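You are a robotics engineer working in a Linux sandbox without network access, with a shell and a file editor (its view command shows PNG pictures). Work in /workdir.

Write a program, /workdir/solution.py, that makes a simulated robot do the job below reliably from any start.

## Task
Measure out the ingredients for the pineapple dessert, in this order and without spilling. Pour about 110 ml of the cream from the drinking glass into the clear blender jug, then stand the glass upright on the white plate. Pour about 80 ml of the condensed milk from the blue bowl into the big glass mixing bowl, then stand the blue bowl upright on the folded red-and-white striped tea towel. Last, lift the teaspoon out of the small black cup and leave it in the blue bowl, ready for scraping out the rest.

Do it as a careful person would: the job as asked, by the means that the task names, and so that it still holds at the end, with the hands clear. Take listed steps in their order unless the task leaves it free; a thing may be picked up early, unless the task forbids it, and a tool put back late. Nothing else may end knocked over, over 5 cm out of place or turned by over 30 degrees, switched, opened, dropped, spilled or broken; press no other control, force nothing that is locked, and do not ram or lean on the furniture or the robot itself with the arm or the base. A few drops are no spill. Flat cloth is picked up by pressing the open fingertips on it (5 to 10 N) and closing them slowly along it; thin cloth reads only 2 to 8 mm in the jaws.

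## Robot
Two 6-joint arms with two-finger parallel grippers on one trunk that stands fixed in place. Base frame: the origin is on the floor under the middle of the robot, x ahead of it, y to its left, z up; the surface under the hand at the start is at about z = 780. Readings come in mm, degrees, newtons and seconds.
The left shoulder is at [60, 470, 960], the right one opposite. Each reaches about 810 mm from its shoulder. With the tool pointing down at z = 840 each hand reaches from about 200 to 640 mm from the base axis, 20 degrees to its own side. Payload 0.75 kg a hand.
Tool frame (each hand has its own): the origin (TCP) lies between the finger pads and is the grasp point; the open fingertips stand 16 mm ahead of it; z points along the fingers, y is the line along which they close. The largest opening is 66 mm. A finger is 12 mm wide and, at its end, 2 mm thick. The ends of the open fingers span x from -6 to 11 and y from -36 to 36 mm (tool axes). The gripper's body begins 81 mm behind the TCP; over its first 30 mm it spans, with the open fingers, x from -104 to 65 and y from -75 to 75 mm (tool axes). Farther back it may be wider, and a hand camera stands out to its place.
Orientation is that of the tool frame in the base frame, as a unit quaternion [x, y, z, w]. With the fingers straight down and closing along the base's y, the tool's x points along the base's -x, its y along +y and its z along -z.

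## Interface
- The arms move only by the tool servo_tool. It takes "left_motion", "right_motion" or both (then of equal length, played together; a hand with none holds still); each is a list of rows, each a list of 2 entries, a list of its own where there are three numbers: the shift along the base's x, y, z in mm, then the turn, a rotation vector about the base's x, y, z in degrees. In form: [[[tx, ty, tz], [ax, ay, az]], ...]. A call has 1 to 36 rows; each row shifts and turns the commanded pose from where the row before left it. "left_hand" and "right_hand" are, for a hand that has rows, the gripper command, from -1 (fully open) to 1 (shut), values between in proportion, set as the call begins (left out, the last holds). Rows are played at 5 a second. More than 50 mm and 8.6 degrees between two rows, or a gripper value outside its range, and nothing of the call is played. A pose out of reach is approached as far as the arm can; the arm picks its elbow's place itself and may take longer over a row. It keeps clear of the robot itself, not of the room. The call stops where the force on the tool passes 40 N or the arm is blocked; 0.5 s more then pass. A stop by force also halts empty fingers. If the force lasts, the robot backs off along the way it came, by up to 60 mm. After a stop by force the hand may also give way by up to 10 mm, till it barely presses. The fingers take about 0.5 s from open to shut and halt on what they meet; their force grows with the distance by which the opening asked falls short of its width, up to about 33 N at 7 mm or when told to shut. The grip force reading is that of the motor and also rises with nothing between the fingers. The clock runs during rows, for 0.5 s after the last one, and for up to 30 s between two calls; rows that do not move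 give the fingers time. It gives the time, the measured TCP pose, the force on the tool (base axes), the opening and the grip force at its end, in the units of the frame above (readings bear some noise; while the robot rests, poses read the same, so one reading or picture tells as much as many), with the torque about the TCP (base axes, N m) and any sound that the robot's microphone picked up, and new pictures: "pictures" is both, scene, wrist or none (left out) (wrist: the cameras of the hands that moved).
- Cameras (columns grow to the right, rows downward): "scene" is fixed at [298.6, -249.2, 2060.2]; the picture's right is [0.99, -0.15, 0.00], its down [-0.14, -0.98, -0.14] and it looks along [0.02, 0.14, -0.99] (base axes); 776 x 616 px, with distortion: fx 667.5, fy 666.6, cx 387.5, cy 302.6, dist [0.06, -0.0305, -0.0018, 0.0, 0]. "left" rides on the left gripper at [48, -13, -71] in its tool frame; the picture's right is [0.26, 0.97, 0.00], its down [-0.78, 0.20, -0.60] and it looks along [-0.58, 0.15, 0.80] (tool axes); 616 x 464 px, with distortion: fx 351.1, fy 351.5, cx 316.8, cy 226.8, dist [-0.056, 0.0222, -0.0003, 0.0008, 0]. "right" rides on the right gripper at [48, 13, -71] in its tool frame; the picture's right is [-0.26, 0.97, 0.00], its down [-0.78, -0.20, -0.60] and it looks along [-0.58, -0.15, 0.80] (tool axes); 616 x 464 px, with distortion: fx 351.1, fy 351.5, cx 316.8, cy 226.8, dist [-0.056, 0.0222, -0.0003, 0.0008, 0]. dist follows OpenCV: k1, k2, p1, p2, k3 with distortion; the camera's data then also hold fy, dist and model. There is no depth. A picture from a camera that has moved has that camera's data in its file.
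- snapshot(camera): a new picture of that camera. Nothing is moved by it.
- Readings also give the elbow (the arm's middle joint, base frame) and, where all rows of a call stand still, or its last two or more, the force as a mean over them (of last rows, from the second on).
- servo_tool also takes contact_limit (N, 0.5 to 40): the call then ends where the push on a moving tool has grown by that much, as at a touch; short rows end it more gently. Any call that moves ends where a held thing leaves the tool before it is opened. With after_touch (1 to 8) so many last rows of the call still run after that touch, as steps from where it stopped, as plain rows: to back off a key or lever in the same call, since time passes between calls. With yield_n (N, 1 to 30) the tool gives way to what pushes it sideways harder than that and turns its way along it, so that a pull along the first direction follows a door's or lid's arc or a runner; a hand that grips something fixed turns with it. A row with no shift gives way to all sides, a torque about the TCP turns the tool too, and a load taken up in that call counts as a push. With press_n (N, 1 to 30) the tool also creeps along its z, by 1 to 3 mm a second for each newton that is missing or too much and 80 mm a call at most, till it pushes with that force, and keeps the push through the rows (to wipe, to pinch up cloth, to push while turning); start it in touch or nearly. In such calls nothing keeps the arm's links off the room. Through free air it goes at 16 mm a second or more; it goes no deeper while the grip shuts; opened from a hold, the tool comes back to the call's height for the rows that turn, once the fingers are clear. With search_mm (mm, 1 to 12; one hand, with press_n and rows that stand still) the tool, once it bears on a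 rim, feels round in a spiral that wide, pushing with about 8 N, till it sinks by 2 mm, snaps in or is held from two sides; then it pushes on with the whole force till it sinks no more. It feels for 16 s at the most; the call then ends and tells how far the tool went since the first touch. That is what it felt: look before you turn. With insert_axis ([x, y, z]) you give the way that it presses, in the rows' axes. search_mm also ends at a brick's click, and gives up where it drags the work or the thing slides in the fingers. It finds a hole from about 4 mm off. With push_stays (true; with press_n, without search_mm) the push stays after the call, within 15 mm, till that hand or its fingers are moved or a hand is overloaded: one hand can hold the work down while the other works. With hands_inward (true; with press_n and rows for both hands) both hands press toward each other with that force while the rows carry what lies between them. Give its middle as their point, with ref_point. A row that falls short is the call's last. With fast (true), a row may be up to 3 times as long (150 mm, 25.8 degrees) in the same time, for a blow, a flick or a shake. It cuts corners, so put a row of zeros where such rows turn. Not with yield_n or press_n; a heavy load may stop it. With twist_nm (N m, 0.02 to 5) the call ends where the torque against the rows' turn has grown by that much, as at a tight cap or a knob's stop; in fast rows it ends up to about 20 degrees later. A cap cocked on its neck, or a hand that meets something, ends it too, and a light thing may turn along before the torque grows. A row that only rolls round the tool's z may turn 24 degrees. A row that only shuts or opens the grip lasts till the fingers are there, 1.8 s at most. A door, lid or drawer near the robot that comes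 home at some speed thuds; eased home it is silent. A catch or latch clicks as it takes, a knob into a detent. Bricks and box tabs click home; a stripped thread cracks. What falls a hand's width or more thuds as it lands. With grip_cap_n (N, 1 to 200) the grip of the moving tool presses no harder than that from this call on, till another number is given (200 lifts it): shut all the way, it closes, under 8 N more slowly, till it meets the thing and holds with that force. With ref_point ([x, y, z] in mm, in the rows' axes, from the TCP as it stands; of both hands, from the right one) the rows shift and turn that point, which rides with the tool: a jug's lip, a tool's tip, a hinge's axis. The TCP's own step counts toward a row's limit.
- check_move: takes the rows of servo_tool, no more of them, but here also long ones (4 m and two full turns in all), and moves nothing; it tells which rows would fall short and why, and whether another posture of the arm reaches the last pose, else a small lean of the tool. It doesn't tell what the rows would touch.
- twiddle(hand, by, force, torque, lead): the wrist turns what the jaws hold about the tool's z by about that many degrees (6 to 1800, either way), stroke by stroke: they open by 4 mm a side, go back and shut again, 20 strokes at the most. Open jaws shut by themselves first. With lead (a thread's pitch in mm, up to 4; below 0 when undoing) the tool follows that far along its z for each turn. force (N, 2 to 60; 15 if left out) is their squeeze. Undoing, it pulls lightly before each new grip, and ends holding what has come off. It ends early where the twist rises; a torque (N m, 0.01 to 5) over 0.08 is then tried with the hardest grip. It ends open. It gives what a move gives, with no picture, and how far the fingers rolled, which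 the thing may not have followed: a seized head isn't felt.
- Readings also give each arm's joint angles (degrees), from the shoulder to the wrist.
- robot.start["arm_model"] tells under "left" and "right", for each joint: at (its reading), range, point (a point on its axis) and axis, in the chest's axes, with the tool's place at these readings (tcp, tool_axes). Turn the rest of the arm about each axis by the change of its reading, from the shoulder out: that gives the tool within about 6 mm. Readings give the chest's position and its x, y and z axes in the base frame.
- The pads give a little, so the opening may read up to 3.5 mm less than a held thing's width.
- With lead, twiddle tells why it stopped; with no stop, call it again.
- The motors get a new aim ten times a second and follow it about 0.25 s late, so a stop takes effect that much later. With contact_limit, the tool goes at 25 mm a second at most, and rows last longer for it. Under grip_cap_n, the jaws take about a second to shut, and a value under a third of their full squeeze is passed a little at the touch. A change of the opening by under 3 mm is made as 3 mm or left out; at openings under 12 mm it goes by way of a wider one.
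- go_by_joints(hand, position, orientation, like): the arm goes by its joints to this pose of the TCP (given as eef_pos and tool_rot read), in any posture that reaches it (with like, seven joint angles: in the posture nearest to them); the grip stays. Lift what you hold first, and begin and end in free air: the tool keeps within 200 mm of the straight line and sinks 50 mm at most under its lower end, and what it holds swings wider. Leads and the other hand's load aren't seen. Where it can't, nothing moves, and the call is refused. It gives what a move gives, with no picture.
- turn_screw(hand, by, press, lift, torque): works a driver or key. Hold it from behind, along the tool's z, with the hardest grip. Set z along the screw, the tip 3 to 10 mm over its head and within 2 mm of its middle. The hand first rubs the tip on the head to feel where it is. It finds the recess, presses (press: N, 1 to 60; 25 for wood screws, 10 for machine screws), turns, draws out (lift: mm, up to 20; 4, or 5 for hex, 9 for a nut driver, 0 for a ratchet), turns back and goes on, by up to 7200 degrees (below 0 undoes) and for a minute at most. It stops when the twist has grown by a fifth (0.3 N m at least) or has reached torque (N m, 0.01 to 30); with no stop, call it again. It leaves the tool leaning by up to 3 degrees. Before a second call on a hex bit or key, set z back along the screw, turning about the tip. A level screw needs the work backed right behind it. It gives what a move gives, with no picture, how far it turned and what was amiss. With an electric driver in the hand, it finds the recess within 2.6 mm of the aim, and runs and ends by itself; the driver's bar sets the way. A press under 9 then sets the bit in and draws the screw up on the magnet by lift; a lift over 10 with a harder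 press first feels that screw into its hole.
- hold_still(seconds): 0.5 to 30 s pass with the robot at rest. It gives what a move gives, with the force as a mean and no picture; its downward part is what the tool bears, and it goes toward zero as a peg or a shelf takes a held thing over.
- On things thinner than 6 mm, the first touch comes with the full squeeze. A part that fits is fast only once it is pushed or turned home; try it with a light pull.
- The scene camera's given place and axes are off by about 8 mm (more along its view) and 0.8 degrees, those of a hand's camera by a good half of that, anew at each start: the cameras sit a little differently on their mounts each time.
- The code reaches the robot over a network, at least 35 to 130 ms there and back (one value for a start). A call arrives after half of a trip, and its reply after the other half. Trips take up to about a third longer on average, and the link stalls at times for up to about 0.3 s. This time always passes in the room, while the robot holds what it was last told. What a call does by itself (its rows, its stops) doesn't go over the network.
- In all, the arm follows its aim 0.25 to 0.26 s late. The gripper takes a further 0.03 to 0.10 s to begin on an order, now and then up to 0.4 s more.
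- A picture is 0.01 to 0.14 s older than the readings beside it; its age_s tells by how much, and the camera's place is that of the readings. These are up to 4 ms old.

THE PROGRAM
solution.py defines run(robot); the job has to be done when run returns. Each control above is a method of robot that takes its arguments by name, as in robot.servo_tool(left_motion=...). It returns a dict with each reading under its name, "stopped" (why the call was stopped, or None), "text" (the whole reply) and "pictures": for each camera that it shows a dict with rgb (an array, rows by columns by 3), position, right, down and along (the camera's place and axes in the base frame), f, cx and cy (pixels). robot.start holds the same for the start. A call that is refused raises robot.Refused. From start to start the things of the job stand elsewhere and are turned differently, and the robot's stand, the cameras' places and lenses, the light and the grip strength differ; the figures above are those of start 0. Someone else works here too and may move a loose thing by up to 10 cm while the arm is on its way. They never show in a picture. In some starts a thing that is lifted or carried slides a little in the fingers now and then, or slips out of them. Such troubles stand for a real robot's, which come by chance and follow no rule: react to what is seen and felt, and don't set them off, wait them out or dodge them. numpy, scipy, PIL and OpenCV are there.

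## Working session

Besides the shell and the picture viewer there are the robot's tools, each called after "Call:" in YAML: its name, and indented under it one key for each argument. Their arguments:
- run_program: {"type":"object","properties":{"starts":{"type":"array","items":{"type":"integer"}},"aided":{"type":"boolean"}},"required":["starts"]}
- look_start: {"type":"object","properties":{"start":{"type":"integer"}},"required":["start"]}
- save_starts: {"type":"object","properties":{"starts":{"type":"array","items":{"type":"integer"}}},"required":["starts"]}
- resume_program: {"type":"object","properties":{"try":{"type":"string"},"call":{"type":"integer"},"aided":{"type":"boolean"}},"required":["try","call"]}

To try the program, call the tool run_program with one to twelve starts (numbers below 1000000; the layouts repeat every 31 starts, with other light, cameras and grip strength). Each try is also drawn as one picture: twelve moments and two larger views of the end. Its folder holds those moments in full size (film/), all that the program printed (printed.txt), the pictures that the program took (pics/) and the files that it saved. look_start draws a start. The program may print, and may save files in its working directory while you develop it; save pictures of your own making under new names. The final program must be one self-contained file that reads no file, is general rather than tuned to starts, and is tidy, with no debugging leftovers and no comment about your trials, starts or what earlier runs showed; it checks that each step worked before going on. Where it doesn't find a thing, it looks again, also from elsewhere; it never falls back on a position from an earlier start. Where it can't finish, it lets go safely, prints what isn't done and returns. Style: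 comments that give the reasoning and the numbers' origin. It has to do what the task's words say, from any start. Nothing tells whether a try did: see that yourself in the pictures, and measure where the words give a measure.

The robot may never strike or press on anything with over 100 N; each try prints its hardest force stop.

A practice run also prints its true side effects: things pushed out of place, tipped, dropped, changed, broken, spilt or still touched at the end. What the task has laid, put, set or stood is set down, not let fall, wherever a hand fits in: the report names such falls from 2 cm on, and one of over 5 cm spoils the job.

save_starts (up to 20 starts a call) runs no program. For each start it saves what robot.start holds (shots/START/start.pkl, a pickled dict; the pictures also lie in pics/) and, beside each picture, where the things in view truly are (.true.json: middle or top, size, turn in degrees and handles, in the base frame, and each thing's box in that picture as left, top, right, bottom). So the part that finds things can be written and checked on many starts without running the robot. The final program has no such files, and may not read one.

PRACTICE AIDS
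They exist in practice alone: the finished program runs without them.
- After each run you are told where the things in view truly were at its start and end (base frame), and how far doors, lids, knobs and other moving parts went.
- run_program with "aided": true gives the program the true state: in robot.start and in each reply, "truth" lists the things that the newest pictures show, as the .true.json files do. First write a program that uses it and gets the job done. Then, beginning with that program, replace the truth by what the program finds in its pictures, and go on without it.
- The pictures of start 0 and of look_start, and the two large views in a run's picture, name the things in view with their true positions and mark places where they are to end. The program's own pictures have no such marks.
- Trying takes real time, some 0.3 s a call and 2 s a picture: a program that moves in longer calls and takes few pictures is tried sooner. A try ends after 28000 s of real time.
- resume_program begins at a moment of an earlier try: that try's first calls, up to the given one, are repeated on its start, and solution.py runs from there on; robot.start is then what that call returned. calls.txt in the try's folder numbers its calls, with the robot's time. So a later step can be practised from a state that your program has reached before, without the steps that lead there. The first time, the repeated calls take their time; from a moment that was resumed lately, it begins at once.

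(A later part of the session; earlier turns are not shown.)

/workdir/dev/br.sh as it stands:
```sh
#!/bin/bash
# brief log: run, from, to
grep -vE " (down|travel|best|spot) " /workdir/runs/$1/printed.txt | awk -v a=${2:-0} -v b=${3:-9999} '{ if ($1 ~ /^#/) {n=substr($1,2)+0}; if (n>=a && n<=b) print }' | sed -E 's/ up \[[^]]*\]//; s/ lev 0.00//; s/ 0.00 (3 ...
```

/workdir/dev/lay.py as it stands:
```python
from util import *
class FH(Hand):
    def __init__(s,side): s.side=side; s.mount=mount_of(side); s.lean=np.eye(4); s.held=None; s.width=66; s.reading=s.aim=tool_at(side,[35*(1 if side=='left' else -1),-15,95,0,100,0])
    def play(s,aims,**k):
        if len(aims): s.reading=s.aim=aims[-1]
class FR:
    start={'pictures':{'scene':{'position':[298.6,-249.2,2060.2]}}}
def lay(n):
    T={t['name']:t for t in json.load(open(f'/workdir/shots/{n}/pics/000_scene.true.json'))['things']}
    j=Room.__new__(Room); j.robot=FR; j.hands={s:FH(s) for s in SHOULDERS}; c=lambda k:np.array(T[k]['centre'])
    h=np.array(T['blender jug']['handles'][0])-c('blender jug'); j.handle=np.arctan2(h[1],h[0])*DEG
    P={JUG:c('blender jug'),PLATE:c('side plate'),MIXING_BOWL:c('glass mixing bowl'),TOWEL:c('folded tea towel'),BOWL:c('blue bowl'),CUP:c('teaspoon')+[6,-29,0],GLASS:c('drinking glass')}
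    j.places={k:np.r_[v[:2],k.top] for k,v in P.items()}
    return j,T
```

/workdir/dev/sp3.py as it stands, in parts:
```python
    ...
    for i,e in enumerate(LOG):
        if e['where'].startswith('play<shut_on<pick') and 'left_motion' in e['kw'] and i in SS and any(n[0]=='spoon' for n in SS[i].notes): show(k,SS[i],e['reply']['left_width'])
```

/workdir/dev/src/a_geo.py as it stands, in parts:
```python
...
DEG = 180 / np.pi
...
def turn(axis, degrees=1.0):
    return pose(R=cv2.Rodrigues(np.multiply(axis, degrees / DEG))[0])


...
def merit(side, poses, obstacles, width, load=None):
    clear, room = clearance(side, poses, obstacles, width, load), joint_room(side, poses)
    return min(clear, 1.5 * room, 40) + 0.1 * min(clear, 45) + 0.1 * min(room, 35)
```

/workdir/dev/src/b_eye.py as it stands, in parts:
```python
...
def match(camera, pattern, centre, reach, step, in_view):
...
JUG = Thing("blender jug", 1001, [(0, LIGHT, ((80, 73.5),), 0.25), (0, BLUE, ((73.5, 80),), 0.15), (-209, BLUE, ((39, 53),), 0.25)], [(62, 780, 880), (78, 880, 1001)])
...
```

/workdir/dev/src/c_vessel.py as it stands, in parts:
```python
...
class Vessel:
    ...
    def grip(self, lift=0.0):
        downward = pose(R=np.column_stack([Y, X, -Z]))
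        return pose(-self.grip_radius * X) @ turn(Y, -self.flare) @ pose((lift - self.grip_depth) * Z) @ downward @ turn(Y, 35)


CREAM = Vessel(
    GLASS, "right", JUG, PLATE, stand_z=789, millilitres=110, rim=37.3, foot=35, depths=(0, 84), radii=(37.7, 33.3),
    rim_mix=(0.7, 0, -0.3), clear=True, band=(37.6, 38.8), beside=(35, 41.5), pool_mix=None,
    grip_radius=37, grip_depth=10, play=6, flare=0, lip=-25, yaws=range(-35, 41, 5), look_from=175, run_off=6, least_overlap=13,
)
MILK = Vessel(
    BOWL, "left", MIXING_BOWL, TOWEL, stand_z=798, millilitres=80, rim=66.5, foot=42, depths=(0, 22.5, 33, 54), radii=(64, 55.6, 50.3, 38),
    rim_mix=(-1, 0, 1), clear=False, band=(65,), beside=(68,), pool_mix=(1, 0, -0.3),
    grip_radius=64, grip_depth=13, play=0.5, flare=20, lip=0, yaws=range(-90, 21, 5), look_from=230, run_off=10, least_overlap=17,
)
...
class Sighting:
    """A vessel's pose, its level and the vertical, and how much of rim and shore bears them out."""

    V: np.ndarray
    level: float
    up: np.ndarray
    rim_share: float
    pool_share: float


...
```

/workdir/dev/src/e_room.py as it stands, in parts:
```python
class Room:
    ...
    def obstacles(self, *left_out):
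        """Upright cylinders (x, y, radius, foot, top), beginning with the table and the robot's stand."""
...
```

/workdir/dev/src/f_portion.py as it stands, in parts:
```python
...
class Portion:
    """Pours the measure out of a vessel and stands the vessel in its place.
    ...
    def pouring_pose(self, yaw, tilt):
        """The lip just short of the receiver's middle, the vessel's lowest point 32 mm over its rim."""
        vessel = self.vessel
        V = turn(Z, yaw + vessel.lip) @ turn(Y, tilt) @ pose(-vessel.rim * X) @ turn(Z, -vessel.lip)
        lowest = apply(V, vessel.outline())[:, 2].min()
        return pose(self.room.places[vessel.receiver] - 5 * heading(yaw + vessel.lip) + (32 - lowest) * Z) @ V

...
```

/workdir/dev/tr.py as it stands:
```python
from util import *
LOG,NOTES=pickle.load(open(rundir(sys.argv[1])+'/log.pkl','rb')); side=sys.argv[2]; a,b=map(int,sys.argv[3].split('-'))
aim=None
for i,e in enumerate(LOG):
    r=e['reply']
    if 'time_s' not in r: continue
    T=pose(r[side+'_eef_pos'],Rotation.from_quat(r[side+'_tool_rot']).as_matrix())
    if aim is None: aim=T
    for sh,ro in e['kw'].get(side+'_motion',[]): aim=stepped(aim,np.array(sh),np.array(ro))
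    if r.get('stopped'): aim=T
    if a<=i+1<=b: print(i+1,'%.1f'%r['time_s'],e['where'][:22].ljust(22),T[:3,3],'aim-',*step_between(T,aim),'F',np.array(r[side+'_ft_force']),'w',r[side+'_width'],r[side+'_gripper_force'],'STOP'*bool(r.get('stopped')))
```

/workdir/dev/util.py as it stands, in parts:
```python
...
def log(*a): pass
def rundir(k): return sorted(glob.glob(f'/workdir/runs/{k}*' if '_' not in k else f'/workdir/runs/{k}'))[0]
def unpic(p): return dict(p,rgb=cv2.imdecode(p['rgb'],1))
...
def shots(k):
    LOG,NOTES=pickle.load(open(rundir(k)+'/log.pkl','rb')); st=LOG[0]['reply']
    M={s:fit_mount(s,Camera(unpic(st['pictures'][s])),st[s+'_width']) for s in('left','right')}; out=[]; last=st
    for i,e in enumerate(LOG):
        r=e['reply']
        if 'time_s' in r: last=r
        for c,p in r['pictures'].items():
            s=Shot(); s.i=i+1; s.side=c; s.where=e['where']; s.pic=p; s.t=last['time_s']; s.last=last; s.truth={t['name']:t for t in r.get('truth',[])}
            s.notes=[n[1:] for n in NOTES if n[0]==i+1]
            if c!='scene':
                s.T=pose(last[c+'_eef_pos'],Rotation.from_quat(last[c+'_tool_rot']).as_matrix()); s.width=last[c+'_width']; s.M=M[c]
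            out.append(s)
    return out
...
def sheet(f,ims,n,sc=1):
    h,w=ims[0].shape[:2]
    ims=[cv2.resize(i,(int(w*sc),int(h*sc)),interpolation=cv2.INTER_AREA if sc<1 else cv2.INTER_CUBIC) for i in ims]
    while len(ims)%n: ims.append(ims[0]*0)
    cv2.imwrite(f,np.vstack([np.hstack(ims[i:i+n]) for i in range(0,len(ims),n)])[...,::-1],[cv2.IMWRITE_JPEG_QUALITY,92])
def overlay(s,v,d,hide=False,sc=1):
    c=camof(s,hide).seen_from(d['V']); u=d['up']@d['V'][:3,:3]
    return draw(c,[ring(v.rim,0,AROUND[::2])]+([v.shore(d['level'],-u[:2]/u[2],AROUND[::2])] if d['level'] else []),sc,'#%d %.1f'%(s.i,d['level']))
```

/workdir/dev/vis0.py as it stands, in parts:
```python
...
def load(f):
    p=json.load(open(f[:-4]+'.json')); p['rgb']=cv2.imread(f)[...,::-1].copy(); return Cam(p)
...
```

View /workdir/runs/018_start7/film.png

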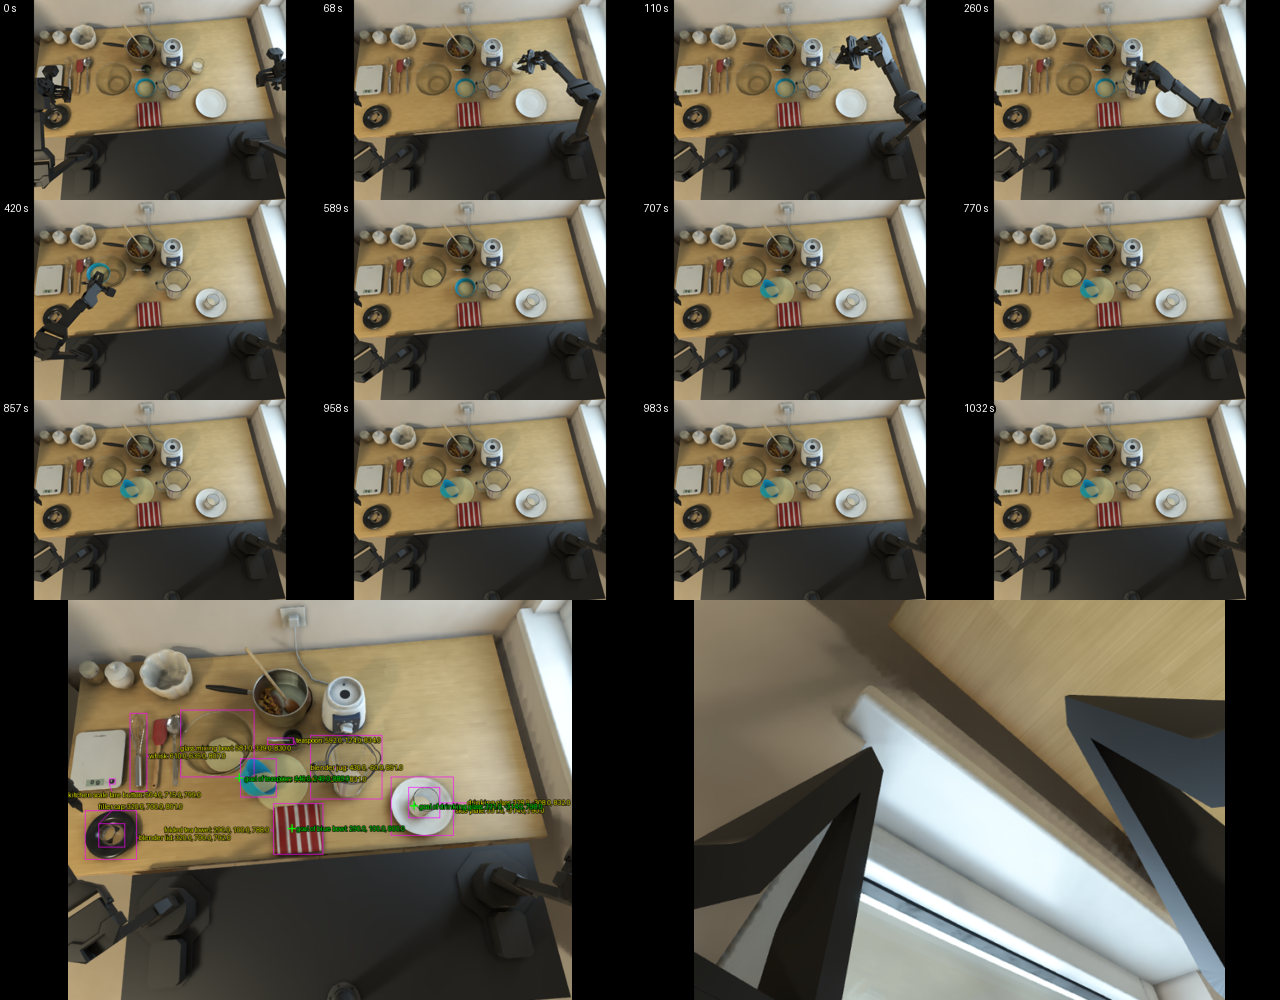

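```bash
cd /workdir/dev; cat > hs.py <<'E'
# hold history
from util import *
for k in sys.argv[1:]:
  for d in sorted(glob.glob(f'/workdir/runs/{k}*')):
    LOG,NOTES=pickle.load(open(d+'/log.pkl','rb')); print('==',d.split('/')[-1]); N={}
    for n in NOTES: N.setdefault(n[0],[]).append(n[1:])
    side='right'
    for i,e in enumerate(LOG):
        r=e['reply']
        if 'shut_on' in e['where']:
            side='left' if 'left_motion' in e['kw'] else 'right'; print('#%d'%(i+1),'shut',side,'w',r[side+'_width'],'N',r[side+'_gripper_force'])
        if r.get('stopped'): print('#%d'%(i+1),e['where'][-40:],r['stopped'][:70],np.array(r[side+'_eef_pos']))
        for n,a in N.get(i+1,[]):
            if n=='held':
                s=a[0]; z=s['V'][:3,2]; print('   #%d %-22s z %5.1f pitch %4.1f side %4.1f lev %.1f sh %.2f %.2f ov %.0f'%(i+1,e['where'].replace('look<check_hold<','')[:22],s['V'][2,3],np.arctan2(z[0],-z[2])*DEG,np.arcsin(z[1])*DEG,s['level'],s['rim_share'],s['pool_share'],a[2]))
            if n=='stage': print('        tilt %.1f poured %.0f short %.0f lead %.1f'%(a[0],a[2],a[4],a[6]))
            if n=='RESULT': print('        RESULT %.0f %.0f'%(a[1],a[2]))
E
python3 hs.py 018_start7 018_start12 018_start3 018_start16; python3 hs.py 018_start1 | head -24
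```

```text
== 018_start7
#40 shut right w 7.5 N 33.0
   #44 pick                   z  -8.3 pitch 31.0 side  3.2 lev 43.5 sh 0.30 0.42 ov 25
   #59 pour                   z  -1.6 pitch 19.4 side  4.2 lev 42.9 sh 0.19 0.39 ov 20
   #74 pour                   z   5.1 pitch 17.8 side  4.2 lev 58.1 sh 0.17 0.38 ov 14
        tilt 67.1 poured 60 short 50 lead -7.4
   #92 pour                   z   5.9 pitch 16.6 side  3.1 lev 68.5 sh 0.09 0.40 ov 12
   #96 pour                   z   2.6 pitch  3.7 side 10.0 lev 46.0 sh 0.13 0.00 ov 20
   #99 pour                   z   0.1 pitch 16.8 side  3.7 lev 74.2 sh 0.16 0.38 ov 19
        tilt 77.0 poured 59 short -9 lead -4.2
   #108 set_down<stand         z   1.4 pitch 10.5 side  3.4 lev 73.7 sh 0.19 0.37 ov 17
        RESULT 119 123
#156 shut left w 3.4 N 32.9
   #160 pick                   z  10.8 pitch 35.9 side 18.4 lev 23.2 sh 0.44 0.42 ov 21
   #167 pour                   z  16.4 pitch 29.4 side 19.9 lev 22.4 sh 0.36 0.42 ov 18
   #178 pour                   z  16.1 pitch 29.3 side 19.9 lev 25.2 sh 0.36 0.42 ov 19
        tilt 25.5 poured 25 short 55 lead -2.2
   #189 pour                   z  20.7 pitch 26.3 side 20.7 lev 27.7 sh 0.34 0.42 ov 15
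        tilt 29.7 poured 22 short 33 lead -4.2
   #193 set_down<recover       z  20.5 pitch 26.3 side 21.1 lev 28.1 sh 0.33 0.43 ov 16
        RESULT 47 50
#232 shut left w 4.5 N 32.7
   #236 pick                   z  10.3 pitch 34.6 side 19.5 lev 28.1 sh 0.42 0.41 ov 22
#240 play<follow<reach<carry<carry<hover<pour stopped in row 9 (left hand): the held thing left the tool; the comman [441.3 270.3 974. ]
== 018_start12
#35 shut right w 7.4 N 27.3
   #39 pick                   z  -6.3 pitch 30.0 side  2.9 lev 29.6 sh 0.26 0.50 ov 23
   #52 pour                   z  -6.3 pitch 30.6 side  3.0 lev 29.4 sh 0.24 0.49 ov 23
   #64 pour                   z -10.9 pitch 40.7 side 29.9 lev 26.6 sh 0.09 0.12 ov 38
   #67 pour                   z  -5.3 pitch 26.5 side  3.4 lev 45.8 sh 0.17 0.43 ov 23
        tilt 56.6 poured 63 short 47 lead -5.2
   #83 pour                   z  -3.3 pitch 36.8 side 23.8 lev 60.9 sh 0.17 0.15 ov 31
   #87 pour                   z  -4.4 pitch 22.0 side  3.5 lev 50.4 sh 0.16 0.37 ov 23
        tilt 63.8 poured 18 short 29 lead -9.0
   #99 pour                   z   7.9 pitch  7.4 side  2.3 lev 37.9 sh 0.26 0.00 ov 8
   #103 pour                   z  -5.1 pitch 20.6 side -0.2 lev 60.2 sh 0.14 0.35 ov 22
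        tilt 68.4 poured 37 short -8 lead -7.3
   #112 set_down<stand         z  -4.9 pitch 20.3 side  0.1 lev 60.1 sh 0.15 0.53 ov 22
        RESULT 118 122
#156 shut left w 5.3 N 26.7
   #160 pick                   z   9.9 pitch 35.1 side 19.8 lev 23.1 sh 0.41 0.40 ov 23
   #168 pour                   z   9.4 pitch 35.0 side 20.2 lev 23.0 sh 0.40 0.40 ov 23
   #180 pour                   z   9.4 pitch 34.7 side 19.8 lev 26.6 sh 0.41 0.39 ov 23
        tilt 25.6 poured 36 short 44 lead -1.1
   #193 pour                   z   9.5 pitch 34.6 side 19.5 lev 29.1 sh 0.38 0.40 ov 23
        tilt 29.1 poured 22 short 22 lead -2.3
   #204 pour                   z   9.6 pitch 34.5 side 19.5 lev 30.2 sh 0.38 0.39 ov 23
        tilt 30.9 poured 9 short 13 lead -3.2
   #216 pour                   z   9.7 pitch 34.3 side 19.5 lev 32.1 sh 0.38 0.38 ov 23
        tilt 32.0 poured 16 short -3 lead -2.5
   #229 set_down<stand         z  10.1 pitch 34.1 side 19.4 lev 32.1 sh 0.37 0.38 ov 22
        RESULT 83 81
#277 shut left w 7.2 N 26.7
== 018_start3
#21 shut right w 7.5 N 33.3
   #25 pick                   z   4.1 pitch 38.5 side  2.9 lev 37.7 sh 0.50 0.16 ov 13
   #28 pick                   z   4.1 pitch 38.6 side  3.4 lev 38.8 sh 0.53 0.41 ov 13
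   #35 pour                   z   3.9 pitch 38.1 side  4.4 lev 39.0 sh 0.43 0.47 ov 14
   #48 pour                   z   8.3 pitch 39.4 side  4.9 lev 51.6 sh 0.38 0.45 ov 10
        tilt 63.1 poured 52 short 58 lead -7.9
   #53 set_down<recover       z   8.7 pitch 39.7 side  4.6 lev 51.2 sh 0.58 0.41 ov 9
        RESULT 52 47
#89 shut right w 7.5 N 32.4
   #93 pick                   z  -7.3 pitch 33.0 side  4.2 lev 50.2 sh 0.42 0.43 ov 24
   #100 pour                   z  -6.2 pitch 30.0 side  3.1 lev 51.5 sh 0.38 0.46 ov 23
   #114 pour                   z  -6.4 pitch 29.9 side  2.5 lev 66.1 sh 0.38 0.45 ov 23
        tilt 71.2 poured 60 short 3 lead -5.5
   #121 set_down<stand         z  -5.1 pitch 26.2 side  3.3 lev 63.1 sh 0.41 0.41 ov 23
        RESULT 107 103
#165 shut left w 5.1 N 33.0
   #169 pick                   z   9.4 pitch 34.9 side 19.7 lev 23.1 sh 0.29 0.40 ov 23
   #176 pour                   z  10.2 pitch 32.9 side 20.9 lev 22.9 sh 0.34 0.40 ov 24
   #187 pour                   z  10.2 pitch 32.9 side 20.0 lev 25.5 sh 0.27 0.41 ov 23
        tilt 25.5 poured 29 short 51 lead -2.0
   #198 pour                   z  12.8 pitch 29.2 side 19.3 lev 28.0 sh 0.14 0.42 ov 22
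        tilt 29.7 poured 22 short 29 lead -3.8
   #211 pour                   z  14.9 pitch 27.7 side 17.9 lev 31.5 sh 0.10 0.45 ov 20
   #214 pour                   z  14.9 pitch 27.7 side 17.7 lev 31.4 sh 0.08 0.46 ov 19
   #217 pour                   z  14.4 pitch 28.0 side 17.7 lev 31.6 sh 0.08 0.46 ov 20
   #221 set_down<recover       z  17.8 pitch 25.1 side 18.4 lev 31.4 sh 0.10 0.45 ov 17
   #226 set_down<recover       z  17.5 pitch 25.1 side 18.6 lev 31.4 sh 0.12 0.45 ov 18
        RESULT 51 77
#270 shut left w 4.5 N 33.0
   #274 pick                   z  12.9 pitch 34.7 side 19.3 lev 31.1 sh 0.42 0.41 ov 20
   #287 set_down<stand         z  12.9 pitch 34.6 side 19.8 lev 31.1 sh 0.41 0.40 ov 20
        RESULT 77 76
#329 shut left w 7.5 N 33.0
== 018_start16
#30 shut right w 7.3 N 33.0
   #34 pick                   z  -8.1 pitch 27.4 side  2.6 lev 33.1 sh 0.25 0.55 ov 25
   #49 pour                   z  -6.1 pitch 27.8 side  5.4 lev 24.5 sh 0.21 0.00 ov 25
   #52 pour                   z  -6.2 pitch 24.5 side  4.2 lev 30.2 sh 0.17 0.27 ov 24
   #55 pour                   z  -6.2 pitch 25.3 side  5.0 lev 29.2 sh 0.18 0.29 ov 25
   #67 pour                   z  11.0 pitch  8.7 side -3.2 lev 23.1 sh 0.28 0.00 ov 2
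   #70 pour                   z  -6.1 pitch 29.8 side  7.4 lev 25.9 sh 0.17 0.22 ov 26
   #73 pour                   z  -5.5 pitch 27.8 side  8.3 lev 28.3 sh 0.17 0.22 ov 26
   #84 set_down<recover       z  -3.4 pitch 17.6 side  3.0 lev 44.1 sh 0.15 0.26 ov 22
   #90 set_down<recover       z  -3.2 pitch 17.6 side  3.1 lev 44.3 sh 0.14 0.24 ov 22
   #96 set_down<recover       z  -3.1 pitch 17.7 side  3.3 lev 44.1 sh 0.15 0.24 ov 22
        RESULT 0 55
        RESULT 55 55
        RESULT 55 56
        RESULT 56 56
        RESULT 56 55
        RESULT 55 55
        RESULT 55 55
== 018_start1
#24 shut right w 7.0 N 23.0
   #28 pick                   z  -4.4 pitch 31.8 side  3.8 lev 41.8 sh 0.34 0.38 ov 22
   #35 pour                   z  -4.4 pitch 31.4 side  3.9 lev 42.7 sh 0.33 0.42 ov 22
   #50 pour                   z  -4.2 pitch 30.8 side  3.7 lev 61.0 sh 0.31 0.34 ov 22
        tilt 66.8 poured 72 short 38 lead -5.0
   #65 pour                   z  -1.4 pitch 28.5 side  3.5 lev 72.5 sh 0.29 0.31 ov 19
        tilt 74.2 poured 42 short -4 lead -3.0
   #72 set_down<stand         z   0.4 pitch 26.9 side  4.0 lev 69.3 sh 0.27 0.37 ov 18
        RESULT 114 116
#125 shut left w 4.3 N 22.7
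   #129 pick                   z  12.7 pitch 34.5 side 20.7 lev 23.0 sh 0.40 0.38 ov 21
   #137 pour                   z  12.7 pitch 34.3 side 21.5 lev 23.3 sh 0.38 0.38 ov 21
   #148 pour                   z  13.1 pitch 34.0 side 21.7 lev 24.6 sh 0.38 0.38 ov 21
        tilt 25.7 poured 19 short 61 lead -2.9
   #160 pour                   z  13.1 pitch 33.9 side 21.0 lev 28.0 sh 0.39 0.38 ov 21
        tilt 31.2 poured 30 short 31 lead -5.4
   #173 pour                   z  13.4 pitch 33.8 side 20.0 lev 32.5 sh 0.40 0.38 ov 20
        tilt 34.2 poured 38 short -7 lead -4.3
   #187 set_down<stand         z  12.7 pitch 33.7 side 20.4 lev 32.0 sh 0.40 0.38 ov 21
        RESULT 87 83
#226 shut left w 7.5 N 23.2
== 018_start12
#35 shut right w 7.4 N 27.3
```

```bash
cd /workdir/dev; cat t16.py; echo ------; cat t22.py; echo -----; ./br.sh 018_start16 96 150; python3 tr.py 018_start16 right 292-302
```

```text
from lay import *
import util
for n in range(31):
    room,T=lay(n); out=[]
    def lg(*a):
        if a[0]=='best': out.append('%s %.0f %s'%(a[1][:4],a[2],a[3]))
        if a[0]=='travel': out.append('tr %.0f'%a[1])
    util.log=lg; t=time.time()
    for v in (CREAM,MILK):
        p=Portion(room,v); h=p.hand
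        try:
            V=p.facing(); far=p.view_of(V,290); out.append('far %.0f'%merit(v.side,[far],room.obstacles(),66)); room.travel(h,far)
            h.play([raised(V,35)@v.grip()]); h.width=5; h.held=apply(p.in_hand,v.outline()); p.keep=v.volume(v.depths[-1]*.4)-v.millilitres; p.home=V[:3,3]
            g=p.plan_pouring(); p.carry(g); p.carry(p.uncovering(v.receiver)); p.carry(g)
            g=p.plan_standing(np.r_[room.places[v.stand][:2],v.stand_z+v.height],v.stand); p.carry(g); u=p.uncovering(v.stand); out.append(str(u[:3,3]-g[:3,3])); p.carry(u); p.carry(g)
            room.places[v.thing]=g[:3,3]-60*Z; h.held=None; h.width=33; h.play([raised(g,-60)@v.grip(60)])
            V=p.facing(); far=p.view_of(V,290); out.append('far %.0f'%merit(v.side,[far],room.obstacles(),66)); room.travel(h,far); room.park(h)
        except Trouble as e: out.append('!!!!'+str(e))
        out.append('\n   ')
    print(n,'%.1fs'%(time.time()-t),' | '.join(out).rstrip())
------
from lay import *
import util
seen=set()
for n in range(31):
    room,T=lay(n); cup=room.places[CUP]; key=tuple(np.r_[cup,room.places[MIXING_BOWL],room.places[TOWEL]].round())
    if key in seen: continue
    seen.add(key); room.places[PAN]=np.r_[cup[:2]+[158,29],878]; room.places[BOWL]=room.places[TOWEL]*[1,1,0]+857*Z
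    out=[]
    def lg(*a):
        if a[0]=='best': out.append('%s %.0f'%(a[1][:4],a[2]))
        if a[0]=='travel': out.append('tr %.0f'%a[1])
        if a[0] in('grip','lay'): out.append(str(a[1]))
        if a[0]=='carry': out.append('carry %.0f %s'%(a[2],a[1][1:]))
    util.log=lg
    sp=Teaspoon(room,Portion(room,MILK)); h=sp.hand; sp.sight=lambda S,r=0:S; sp.sight_bowl=lambda:None
    h.shut_on=lambda n,o:(setattr(h,'held',o),setattr(h,'width',8),out.append('elbow %.0f'%joints('left',h.at)[2]))
    try: sp.lay(sp.pick(spoon_pose(cup-16*heading(104)-51*Z,104,38)))
    except Trouble as e: out.append('!!!!'+str(e))
    print(n,' | '.join(out))
-----
#96 held p [5.1 36.5 -3.1] ax [17.4 3.3 -54.5] lev 44.15 share 0.15 0.24 147.73 21.79
#126 standing p [-74.4 48.4 192.8] ax [21.2 2.5 -53.2] share 0.72
#131 standing p [-19.3 13.1 85. ] ax [20.3 6.1 -53.2] lev 47.11 share 0.93 0.98 136.10
#136 standing p [-20.5 16.4 86.5] ax [20.2 5.3 -53.3] lev 47.12 share 0.88 0.99 136.09
#136 RESULT drinking glass 0.00 55.01
#142 standing p [-22.3 56.1 30.7] ax [31.8 -0.8 -47.7] share 0.33
#142 miss 55 20.15 [589.7 -284.1 868.3]
#147 standing p [-14.3 58.7 9.4] ax [33.2 -0.1 -46.7] share 0.25
#147 miss 30 22.90 [589.4 -283.1 869.6]
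Trying again: the drinking glass is no longer where it was.
292 703.2 play<travel<pick       [ 536.  -275.6  935.5] aim- [ 50.3 -32.2  22.8] [ 1.  -3.4 -3.9] F [20.2  6.  -0.3] w 66.0 0.1 
293 705.6 play<follow<reach<clos [ 537.  -266.2  918.1] aim- [ 51.  -34.9   7.8] [ 0.9 -0.9 -4.2] F [5.9 2.1 4.4] w 33.0 0.1 
294 706.8 play<follow<reach<clos [ 535.5 -268.6  906.9] aim- [ 53.9 -34.7   9.7] [ 0.5 -0.8 -4.3] F [-17.4  -3.5  -2.2] w 33.0 0.0 
295 708.0 play<follow<reach<clos [ 536.4 -267.2  908.9] aim- [ 53.4 -35.1   8.7] [ 0.5 -0.7 -4.3] F [-16.9  -3.3  -0.9] w 33.0 0.1 
296 709.1 play<follow<reach<clos [ 536.8 -268.6  907.8] aim- [ 52.9 -34.1   9.1] [ 0.7 -1.  -4.1] F [-17.2  -2.   -1.4] w 33.0 0.1 
298 711.3 play<follow<reach<clos [ 533.  -263.   883.9] aim- [ 54.6 -33.    9.6] [ 0.7 -1.2 -4.4] F [-15.5  -3.9   2.1] w 33.0 0.1 
299 712.5 play<follow<reach<clos [ 533.3 -260.7  882.5] aim- [ 54.9 -34.4  11.3] [ 0.5 -1.1 -4.6] F [-16.   -2.6  -0.8] w 33.0 0.1 
300 713.9 play<follow<reach<clos [ 533.7 -260.9  882.8] aim- [ 54.  -34.6  11.8] [ 0.4 -1.  -4.3] F [-14.6  -2.   -1.3] w 33.0 0.1 
301 715.1 play<follow<reach<clos [ 533.3 -260.9  883.3] aim- [ 54.1 -34.9  11.8] [ 0.8 -1.3 -4.4] F [-15.4  -3.1  -1.5] w 33.0 0.0 
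```

```bash
cd /workdir/dev; python3 tr.py 018_start16 right 2-126 | awk 'NR%1==0' | cut -c1-100 | awk '{print}' | sed -E 's/ +/ /g' | awk 'NR<=16 || NR%6==0'; python3 - <<'E'
import pickle
LOG,N=pickle.load(open('/workdir/runs/018_start16/log.pkl','rb'))
import collections,re
c=collections.Counter()
for i,e in enumerate(LOG):
    for l in e['reply'].get('text','').split('\n'):
        k=re.sub(r'[-\d.]+','#',l)[:150]
        if not c[k] and not re.match(r'(left|right)_|time|chest',l): print(i+1,l[:260])
        c[k]+=1
E
```

```text
2 3.6 play<travel<park [ 300.5 -470.6 1158. ] aim- [0.1 0. 0. ] [ 0. -0. -0.] F [-0.5 0.3 0
3 6.7 play<travel<park [ 283.5 -627.8 1121.9] aim- [ 2.4 -0.4 -4.5] [ 0.6 0.7 -0.2] F [1.6 0.
7 18.1 play<travel<inspect<lo [ 544. -484.1 1106.9] aim- [3.4 0.6 4.2] [ 1.1 -1.2 0. ] F [-20.2 
8 22.3 play<travel<inspect<lo [ 611.6 -344.3 1073.8] aim- [1.1 1.1 4.9] [ 1.3 -1.6 -0.2] F [-25.5 -
10 25.4 play<follow<reach<insp [ 607. -350.4 936.4] aim- [ 2.1 -1.3 20.6] [ 1.3 -3. 0.2] F [23. 
11 26.4 play<follow<reach<insp [ 606.6 -353.8 946.1] aim- [ 3.4 -0.3 26.6] [ 1.2 -3.7 -0. ] F [-1.5
12 27.3 play<follow<reach<insp [ 606.8 -353.7 952.4] aim- [ 4.5 0.6 26.3] [ 1.1 -3.7 -0.1] F [-1.5
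14 29.8 play<follow<reach<insp [ 608.8 -337. 970.4] aim- [ 2.8 2. 13.6] [ 1.1 -2. 0.3] F [-14.
15 30.7 play<follow<reach<insp [ 607.6 -335.5 966.9] aim- [2.3 1.9 4.4] [ 1.1 -1.1 0.4] F [-15.2 
16 31.7 play<follow<reach<insp [ 607.4 -334. 959.1] aim- [2. 0.3 3.1] [ 1.1 -0.9 0.5] F [-7. -3
18 34.7 play<travel<pick [ 606.8 -338.6 957.8] aim- [ 4. -0.5 5.9] [ 1. -1.2 0.1] F [-22.
19 36.9 play<follow<reach<clos [ 586.4 -307.6 901.6] aim- [ 3.8 -0.2 21.3] [ 1.3 -3. -0.1] F [21.6
20 38.1 play<follow<reach<clos [ 587.2 -308. 916.5] aim- [ 2.8 0.4 21.8] [ 1.6 -2.9 0. ] F [21.7
22 40.5 play<follow<reach<clos [ 585.7 -301.9 905.1] aim- [1.9 1.7 2.1] [ 1. -1. 0.2] F [5.6 0.2
23 41.7 play<follow<reach<clos [ 582.8 -298.9 884.1] aim- [ 3.8 -0. 3.4] [ 0.9 -1. -0. ] F [-8.5
24 42.6 play<follow<reach<clos [ 583.8 -299.4 883.3] aim- [ 4.7 -1.2 5.5] [ 1. -1. -0.4] F [-18.
27 45.9 play<follow<reach<clos [ 588.4 -300.4 864.7] aim- [ 1.8 0.8 -0.6] [ 1.1 -0.7 0.2] F [ 5.3
35 63.0 play<follow<reach<brin [ 585.4 -300.7 894.3] aim- [ 8.3 2.9 33.8] [ 1.7 -4.3 0.2] F [ -2.
43 85.1 play<follow<reach<carr [ 225.2 -204.7 1190.9] aim- [-3.2 -4.6 8. ] [ 2.3 -1. 0.5] F [ 7. 
51 113.2 wait<check_hold<pour [ 291. -88.8 1134.5] aim- [-0.2 -2.8 14.2] [ 2.9 -1.4 0.2] F [ 0.
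59 152.4 play<follow<trace<swee [ 310.7 -96.4 1135.7] aim- [-0.5 -0.3 5.5] [ 2. 0.5 -0.2] F [0.1
65 194.1 wait<pour [ 288.5 -88.8 1116.8] aim- [-0.9 -3.2 15.5] [ 2.7 -1.4 0.4] F [ 4.
74 245.3 play<follow<reach<carr [ 561.2 -280.8 1154.3] aim- [ 25. -19.7 8.5] [ 1.1 -1.2 -2. ] F [
80 256.6 play<follow<reach<carr [ 562.6 -287.6 907.1] aim- [ 56.1 -33.1 14.1] [ 0.9 -2.5 -4. ] F [
87 275.1 play<follow<reach<brin [ 540.4 -269.3 926.5] aim- [ 55.3 -33.2 13.4] [ 1.1 -2.4 -4.1] F [
94 304.4 play<follow<reach<brin [ 520.8 -257.9 930.7] aim- [ 55.9 -33. 12.5] [ 0.8 -2.1 -4. ] F [
101 337.7 play<lower_until_borne [ 562.5 -285.7 868.3] aim- [ 56.6 -33.4 13.3] [ 0.5 -2.8 -4. ] F 
107 343.5 play<lower_until_borne [ 565.9 -285.3 858.1] aim- [ 53.2 -33.8 8.5] [ 0.4 -2.1 -4.1] F 
113 352.1 play<follow<reach<set_ [ 543.5 -263.9 891.6] aim- [ 55.1 -31.5 29.3] [ 1.2 -3.9 -4. ] F 
119 365.4 play<follow<reach<with [ 521.7 -246.1 986.7] aim- [ 53.1 -33.8 13.2] [ 1. -2.2 -4. ] F 
2 left joints allow a turn about the tool's z of: [170.0, -170.0]
3 right joints allow a turn about the tool's z of: [170.0, -170.0]
4 taken
74 right hand out of reach, approached as far as the arm can: row 30 (row 30: the arm is stretched; short by 7.0 mm and 0.0 degrees)
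```

```bash
cd /workdir/dev; python3 hs.py 018_start0; cat > hv.py <<'E'
from util import *
ims=[]; C={}
for a in sys.argv[3:]:
    k,i=a.split(':'); C[k]=C.get(k) or {s.i:s for s in shots(k)}
    for i in i.split(','):
        s=C[k][int(i)]; d=[n[1][0] for n in s.notes if n[0] in('held','standing')][0]
        im=overlay(s,CREAM if s.side=='right' else MILK,d,False,1.5)[:600,324:].copy(); cv2.putText(im,k+':'+i,(5,im.shape[0]-10),0,.7,(255,255,0),2); ims.append(im)
sheet('s.jpg',ims,int(sys.argv[1]),float(sys.argv[2]))
E
```

```text
== 018_start0
#23 shut right w 8.7 N 32.9
   #27 pick                   z  -2.0 pitch 20.0 side  3.4 lev 34.6 sh 0.18 0.32 ov 20
   #35 pour                   z  10.5 pitch 35.3 side 11.9 lev 17.1 sh 0.11 0.00 ov 9
   #38 pour                   z  -1.7 pitch 20.7 side  2.7 lev 35.1 sh 0.14 0.42 ov 19
   #51 pour                   z  -0.3 pitch 34.5 side 21.8 lev 31.2 sh 0.13 0.23 ov 26
   #54 pour                   z   2.9 pitch 24.8 side  7.5 lev 39.1 sh 0.14 0.23 ov 17
   #57 pour                   z  -0.7 pitch 25.4 side  6.8 lev 42.8 sh 0.17 0.24 ov 21
   #61 set_down<recover       z  -2.9 pitch 19.2 side  0.8 lev 57.8 sh 0.20 0.27 ov 19
   #65 set_down<recover       z  -2.2 pitch 19.4 side  1.8 lev 55.3 sh 0.20 0.36 ov 19
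        RESULT 0 71
#97 shut right w 9.3 N 32.7
   #101 pick                   z  -6.9 pitch 32.7 side -5.1 lev 46.4 sh 0.21 0.00 ov 19
   #104 pick                   z  -5.9 pitch 25.7 side -0.8 lev 56.8 sh 0.22 0.15 ov 21
   #107 pick                   z -17.6 pitch 70.6 side -8.2 lev 50.5 sh 0.17 0.03 ov 29
   #110 set_down<recover       z -10.3 pitch 67.6 side -4.4 lev 19.1 sh 0.01 0.00 ov 29
   #113 set_down<recover       z  20.3 pitch 43.2 side  5.0 lev 35.1 sh 0.07 0.00 ov 1
   #116 set_down<recover       z  -1.0 pitch 67.1 side -17.4 lev 29.1 sh 0.04 0.00 ov 17
        RESULT 71 72
#154 shut right w 9.6 N 33.2
   #158 pick                   z  23.3 pitch 59.1 side -7.5 lev 39.6 sh 0.07 0.00 ov -1
   #161 pick                   z  18.4 pitch 54.5 side -12.5 lev 39.1 sh 0.06 0.00 ov -2
   #164 pick                   z  -7.8 pitch 27.1 side -3.7 lev 55.2 sh 0.22 0.45 ov 21
   #179 pour                   z  -7.6 pitch 26.4 side -3.5 lev 56.4 sh 0.20 0.33 ov 21
   #191 pour                   z  -7.4 pitch 25.4 side -3.7 lev 56.3 sh 0.21 0.36 ov 21
        tilt 62.7 poured 2 short 36 lead -2.0
   #205 pour                   z  -6.8 pitch 26.7 side -3.5 lev 51.4 sh 0.19 0.19 ov 21
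   #208 pour                   z  -6.8 pitch 24.4 side -3.0 lev 59.7 sh 0.18 0.41 ov 21
        tilt 66.6 poured 13 short 23 lead -5.7
   #221 pour                   z  -6.3 pitch 40.4 side 16.9 lev 55.2 sh 0.12 0.07 ov 30
   #224 pour                   z   6.3 pitch 23.1 side 29.2 lev 62.2 sh 0.21 0.04 ov 22
   #227 pour                   z  -3.9 pitch 27.0 side  2.3 lev 46.9 sh 0.15 0.00 ov 22
   #231 set_down<recover       z  -7.7 pitch 21.1 side  0.8 lev 68.3 sh 0.11 0.33 ov 25
   #236 set_down<recover       z  -7.6 pitch 20.9 side  1.2 lev 68.2 sh 0.09 0.36 ov 25
   #239 set_down<recover       z  -7.3 pitch 20.5 side  1.2 lev 68.1 sh 0.11 0.35 ov 25
        RESULT 87 113
#280 shut right w 8.4 N 33.1
   #284 pick                   z  19.6 pitch 69.6 side -21.7 lev 71.7 sh 0.07 0.07 ov 1
   #287 pick                   z   6.9 pitch 71.7 side -16.5 lev 60.2 sh 0.19 0.04 ov 12
   #290 pick                   z  -6.3 pitch 46.2 side -16.6 lev 60.2 sh 0.23 0.12 ov 13
   #293 set_down<recover       z   6.4 pitch 71.2 side -19.9 lev 64.6 sh 0.21 0.03 ov 11
   #297 set_down<recover       z  -6.5 pitch 61.0 side  0.7 lev 32.6 sh 0.11 0.00 ov 26
   #300 set_down<recover       z -20.5 pitch 69.0 side  1.3 lev 31.2 sh 0.12 0.00 ov 36
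        RESULT 113 113
#338 shut right w 9.0 N 33.1
   #342 pick                   z -17.9 pitch 59.8 side -6.6 lev 32.8 sh 0.17 0.00 ov 29
   #345 pick                   z  -8.3 pitch 41.3 side -8.1 lev 64.3 sh 0.19 0.07 ov 19
   #348 pick                   z  15.3 pitch 28.0 side  2.9 lev 55.8 sh 0.07 0.00 ov 3
   #350 set_down<recover       z   9.9 pitch 35.2 side  2.5 lev 71.9 sh 0.06 0.03 ov 9
   #353 set_down<recover       z -12.2 pitch 54.4 side -11.5 lev 29.3 sh 0.17 0.00 ov 22
   #356 set_down<recover       z  -8.5 pitch 42.3 side -1.9 lev 55.0 sh 0.15 0.00 ov 23
        RESULT 113 113
#396 shut right w 9.0 N 33.3
   #400 pick                   z  13.3 pitch 54.9 side -11.2 lev 40.0 sh 0.17 0.00 ov 2
   #403 pick                   z  27.7 pitch 57.6 side -19.5 lev 56.7 sh 0.14 0.00 ov -11
   #406 pick                   z  24.0 pitch 56.8 side -26.9 lev 58.0 sh 0.03 0.00 ov -11
   #408 set_down<recover       z -12.3 pitch 52.0 side -4.6 lev 46.4 sh 0.20 0.00 ov 25
   #411 set_down<recover       z  17.3 pitch 36.4 side  4.5 lev 50.7 sh 0.12 0.00 ov 3
   #414 set_down<recover       z -15.8 pitch 59.6 side -8.0 lev 35.4 sh 0.17 0.00 ov 27
        RESULT 113 113
#454 shut right w 9.3 N 32.6
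   #458 pick                   z -16.8 pitch 61.1 side -8.1 lev 34.5 sh 0.17 0.00 ov 27
   #461 pick                   z  11.3 pitch 33.7 side  4.7 lev 53.5 sh 0.08 0.00 ov 8
   #464 pick                   z  -9.2 pitch 55.7 side -17.4 lev 32.7 sh 0.20 0.00 ov 16
   #466 set_down<recover       z -13.7 pitch 58.3 side -11.6 lev 33.0 sh 0.18 0.00 ov 23
   #469 set_down<recover       z -15.7 pitch 60.8 side -10.1 lev 32.0 sh 0.17 0.00 ov 26
   #472 set_down<recover       z  -8.8 pitch 40.7 side -1.1 lev 69.4 sh 0.18 0.10 ov 23
        RESULT 113 113
#522 shut right w 6.5 N 32.8
   #525 pick                   z  -9.9 pitch 49.9 side -6.4 lev 44.3 sh 0.21 0.00 ov 23
   #528 pick                   z  12.7 pitch 62.8 side -21.9 lev 61.4 sh 0.23 0.03 ov 4
   #531 pick                   z  -5.7 pitch 36.6 side -3.4 lev 55.4 sh 0.21 0.00 ov 20
```

```bash
cd /workdir/dev; python3 hv.py 4 0.75 018_start0:27,35,51,57,101,158,164,221,284,342 018_start16:55,90
```

```text
(no output)
```

View /workdir/dev/s.jpg

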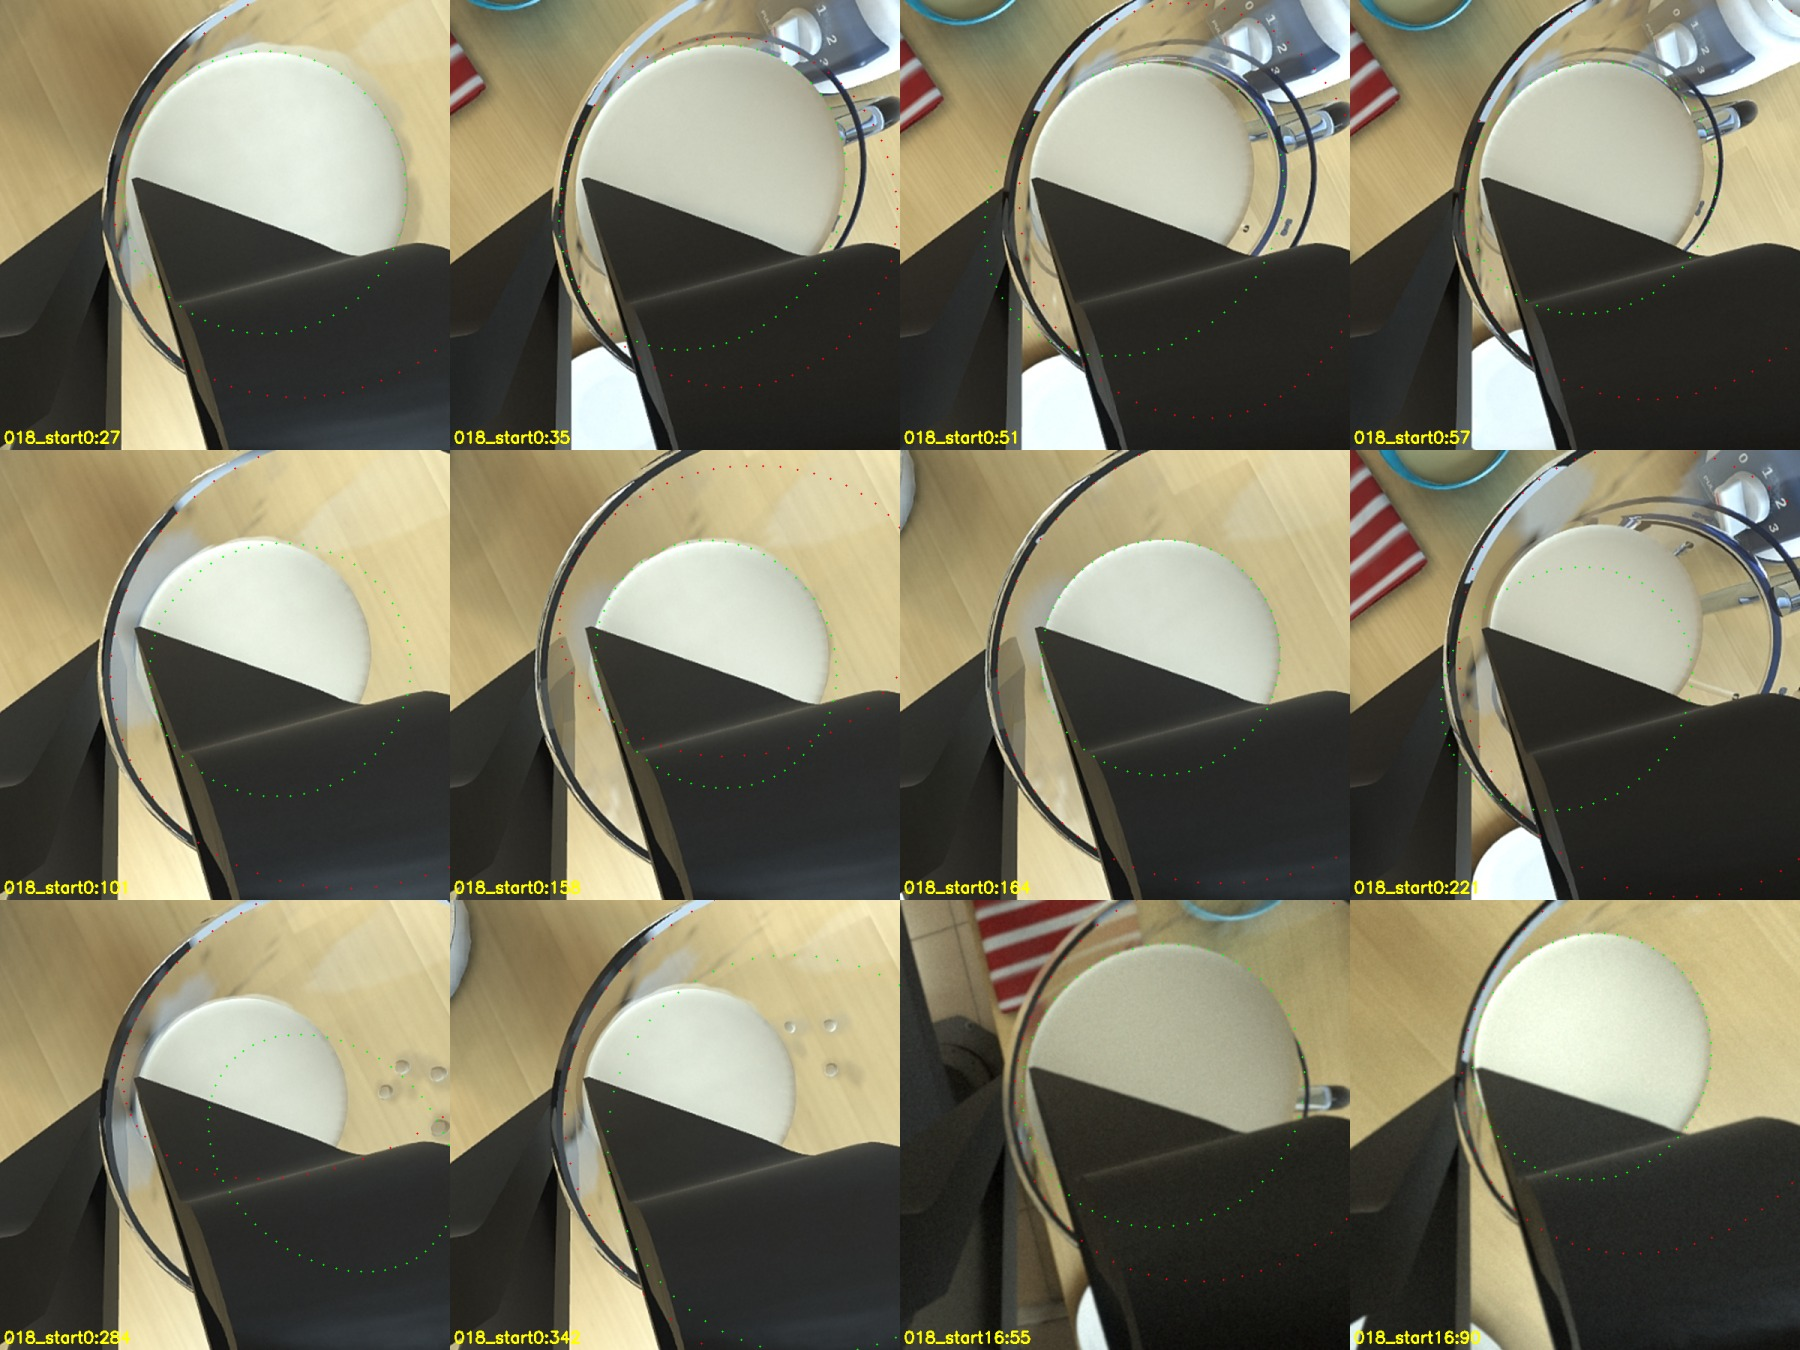

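```bash
cd /workdir/dev; cat lay.py; cat > t24.py <<'E'
from lay import *
import util
seen=set()
rooms=[]
for n in range(31):
    room,T=lay(n); key=tuple(room.places[JUG].round())
    if key in seen: continue
    seen.add(key); rooms.append((n,room))
print([ (n,r.places[JUG][:2].round()) for n,r in rooms])
for lip in (-25,-12,0):
  for pitch in (35,22,10):
    out=[]
    for n,room in rooms:
        v=copy.copy(CREAM); v.lip=lip; p=Portion(room,v); p.in_hand=turn(Y,pitch-35)@p.in_hand if 0 else inv(v.grip()@turn(Y,pitch-35))
        obst=room.obstacles(v.thing)
        sc=[(merit('right',[p.pouring_pose(yaw,t)@inv(p.in_hand) for t in np.linspace(0,84,6)],obst,33),yaw) for yaw in range(-90,91,5)]
        out.append('%3.0f@%-3d'%max(sc))
    print(lip,pitch,' '.join(out))
E
python3 t24.py
```

```text
from util import *
class FH(Hand):
    def __init__(s,side): s.side=side; s.mount=mount_of(side); s.lean=np.eye(4); s.held=None; s.width=66; s.reading=s.aim=tool_at(side,[35*(1 if side=='left' else -1),-15,95,0,100,0])
    def play(s,aims,**k):
        if len(aims): s.reading=s.aim=aims[-1]
class FR:
    start={'pictures':{'scene':{'position':[298.6,-249.2,2060.2]}}}
def lay(n):
    T={t['name']:t for t in json.load(open(f'/workdir/shots/{n}/pics/000_scene.true.json'))['things']}
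    j=Room.__new__(Room); j.robot=FR; j.hands={s:FH(s) for s in SHOULDERS}; c=lambda k:np.array(T[k]['centre'])
    h=np.array(T['blender jug']['handles'][0])-c('blender jug'); j.handle=np.arctan2(h[1],h[0])*DEG
    P={JUG:c('blender jug'),PLATE:c('side plate'),MIXING_BOWL:c('glass mixing bowl'),TOWEL:c('folded tea towel'),BOWL:c('blue bowl'),CUP:c('teaspoon')+[6,-29,0],GLASS:c('drinking glass')}
    j.places={k:np.r_[v[:2],k.top] for k,v in P.items()}
    return j,T
[(0, array([ 479., -186.])), (1, array([430., -60.])), (3, array([ 430., -110.])), (4, array([ 410., -106.])), (5, array([ 418., -145.])), (13, array([323., -98.])), (16, array([ 387., -109.])), (17, array([ 400., -118.])), (18, array([396., -89.])), (19, array([ 368., -121.])), (25, array([ 359., -128.])), (27, array([406., -97.])), (28, array([ 414., -104.])), (29, array([436., -92.]))]
-25 35  21@-20  21@-5   21@-10  21@-10  21@-15  21@0    21@-5   21@-10  21@-5   21@-5   21@-5   21@-5   21@-10  21@-10
-25 22  31@-20  22@-15  31@-10  31@-10  31@-15  31@0    31@-10  31@-10  31@-5   31@-10  31@-10  31@-10  31@-10  31@-10
-25 10  22@-25 -30@35   13@-15  23@-15  31@-15  30@-5   32@-10  29@-10  21@-10  32@-10  32@-10  20@-10  19@-15 -11@-15
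-12 35  33@-25  32@-15  33@-15  33@-10  33@-15  33@-5   33@-10  33@-10  33@-10  33@-10  33@-10  33@-10  33@-10  33@-15
-12 22  33@-25  18@-20  33@-15  33@-15  31@-20  32@-5   30@-10  33@-15  32@-10  30@-10  30@-10  31@-15  33@-15  27@-15
-12 10  15@-35 -30@-20   6@-25  17@-20  21@-20  22@-10  22@-15  20@-20  15@-20  23@-15  23@-15  15@-20  13@-20 -30@-15
0 35  24@-35  16@-25  22@-25  23@-20  28@-25  32@-10  27@-20  26@-20  23@-20  30@-15  32@-15  23@-20  22@-20  19@-25
0 22  13@-35  -1@-25  10@-25  15@-25  18@-25  24@-10  18@-20  16@-20  12@-20  21@-15  24@-15  13@-25  14@-25   6@-30
0 10  -2@-40 -30@-35 -41@90   -1@-25   8@-30  14@-15   6@-25   6@-25  -3@-25  14@-20  15@-20  -3@-25  -3@-30 -41@90 
```

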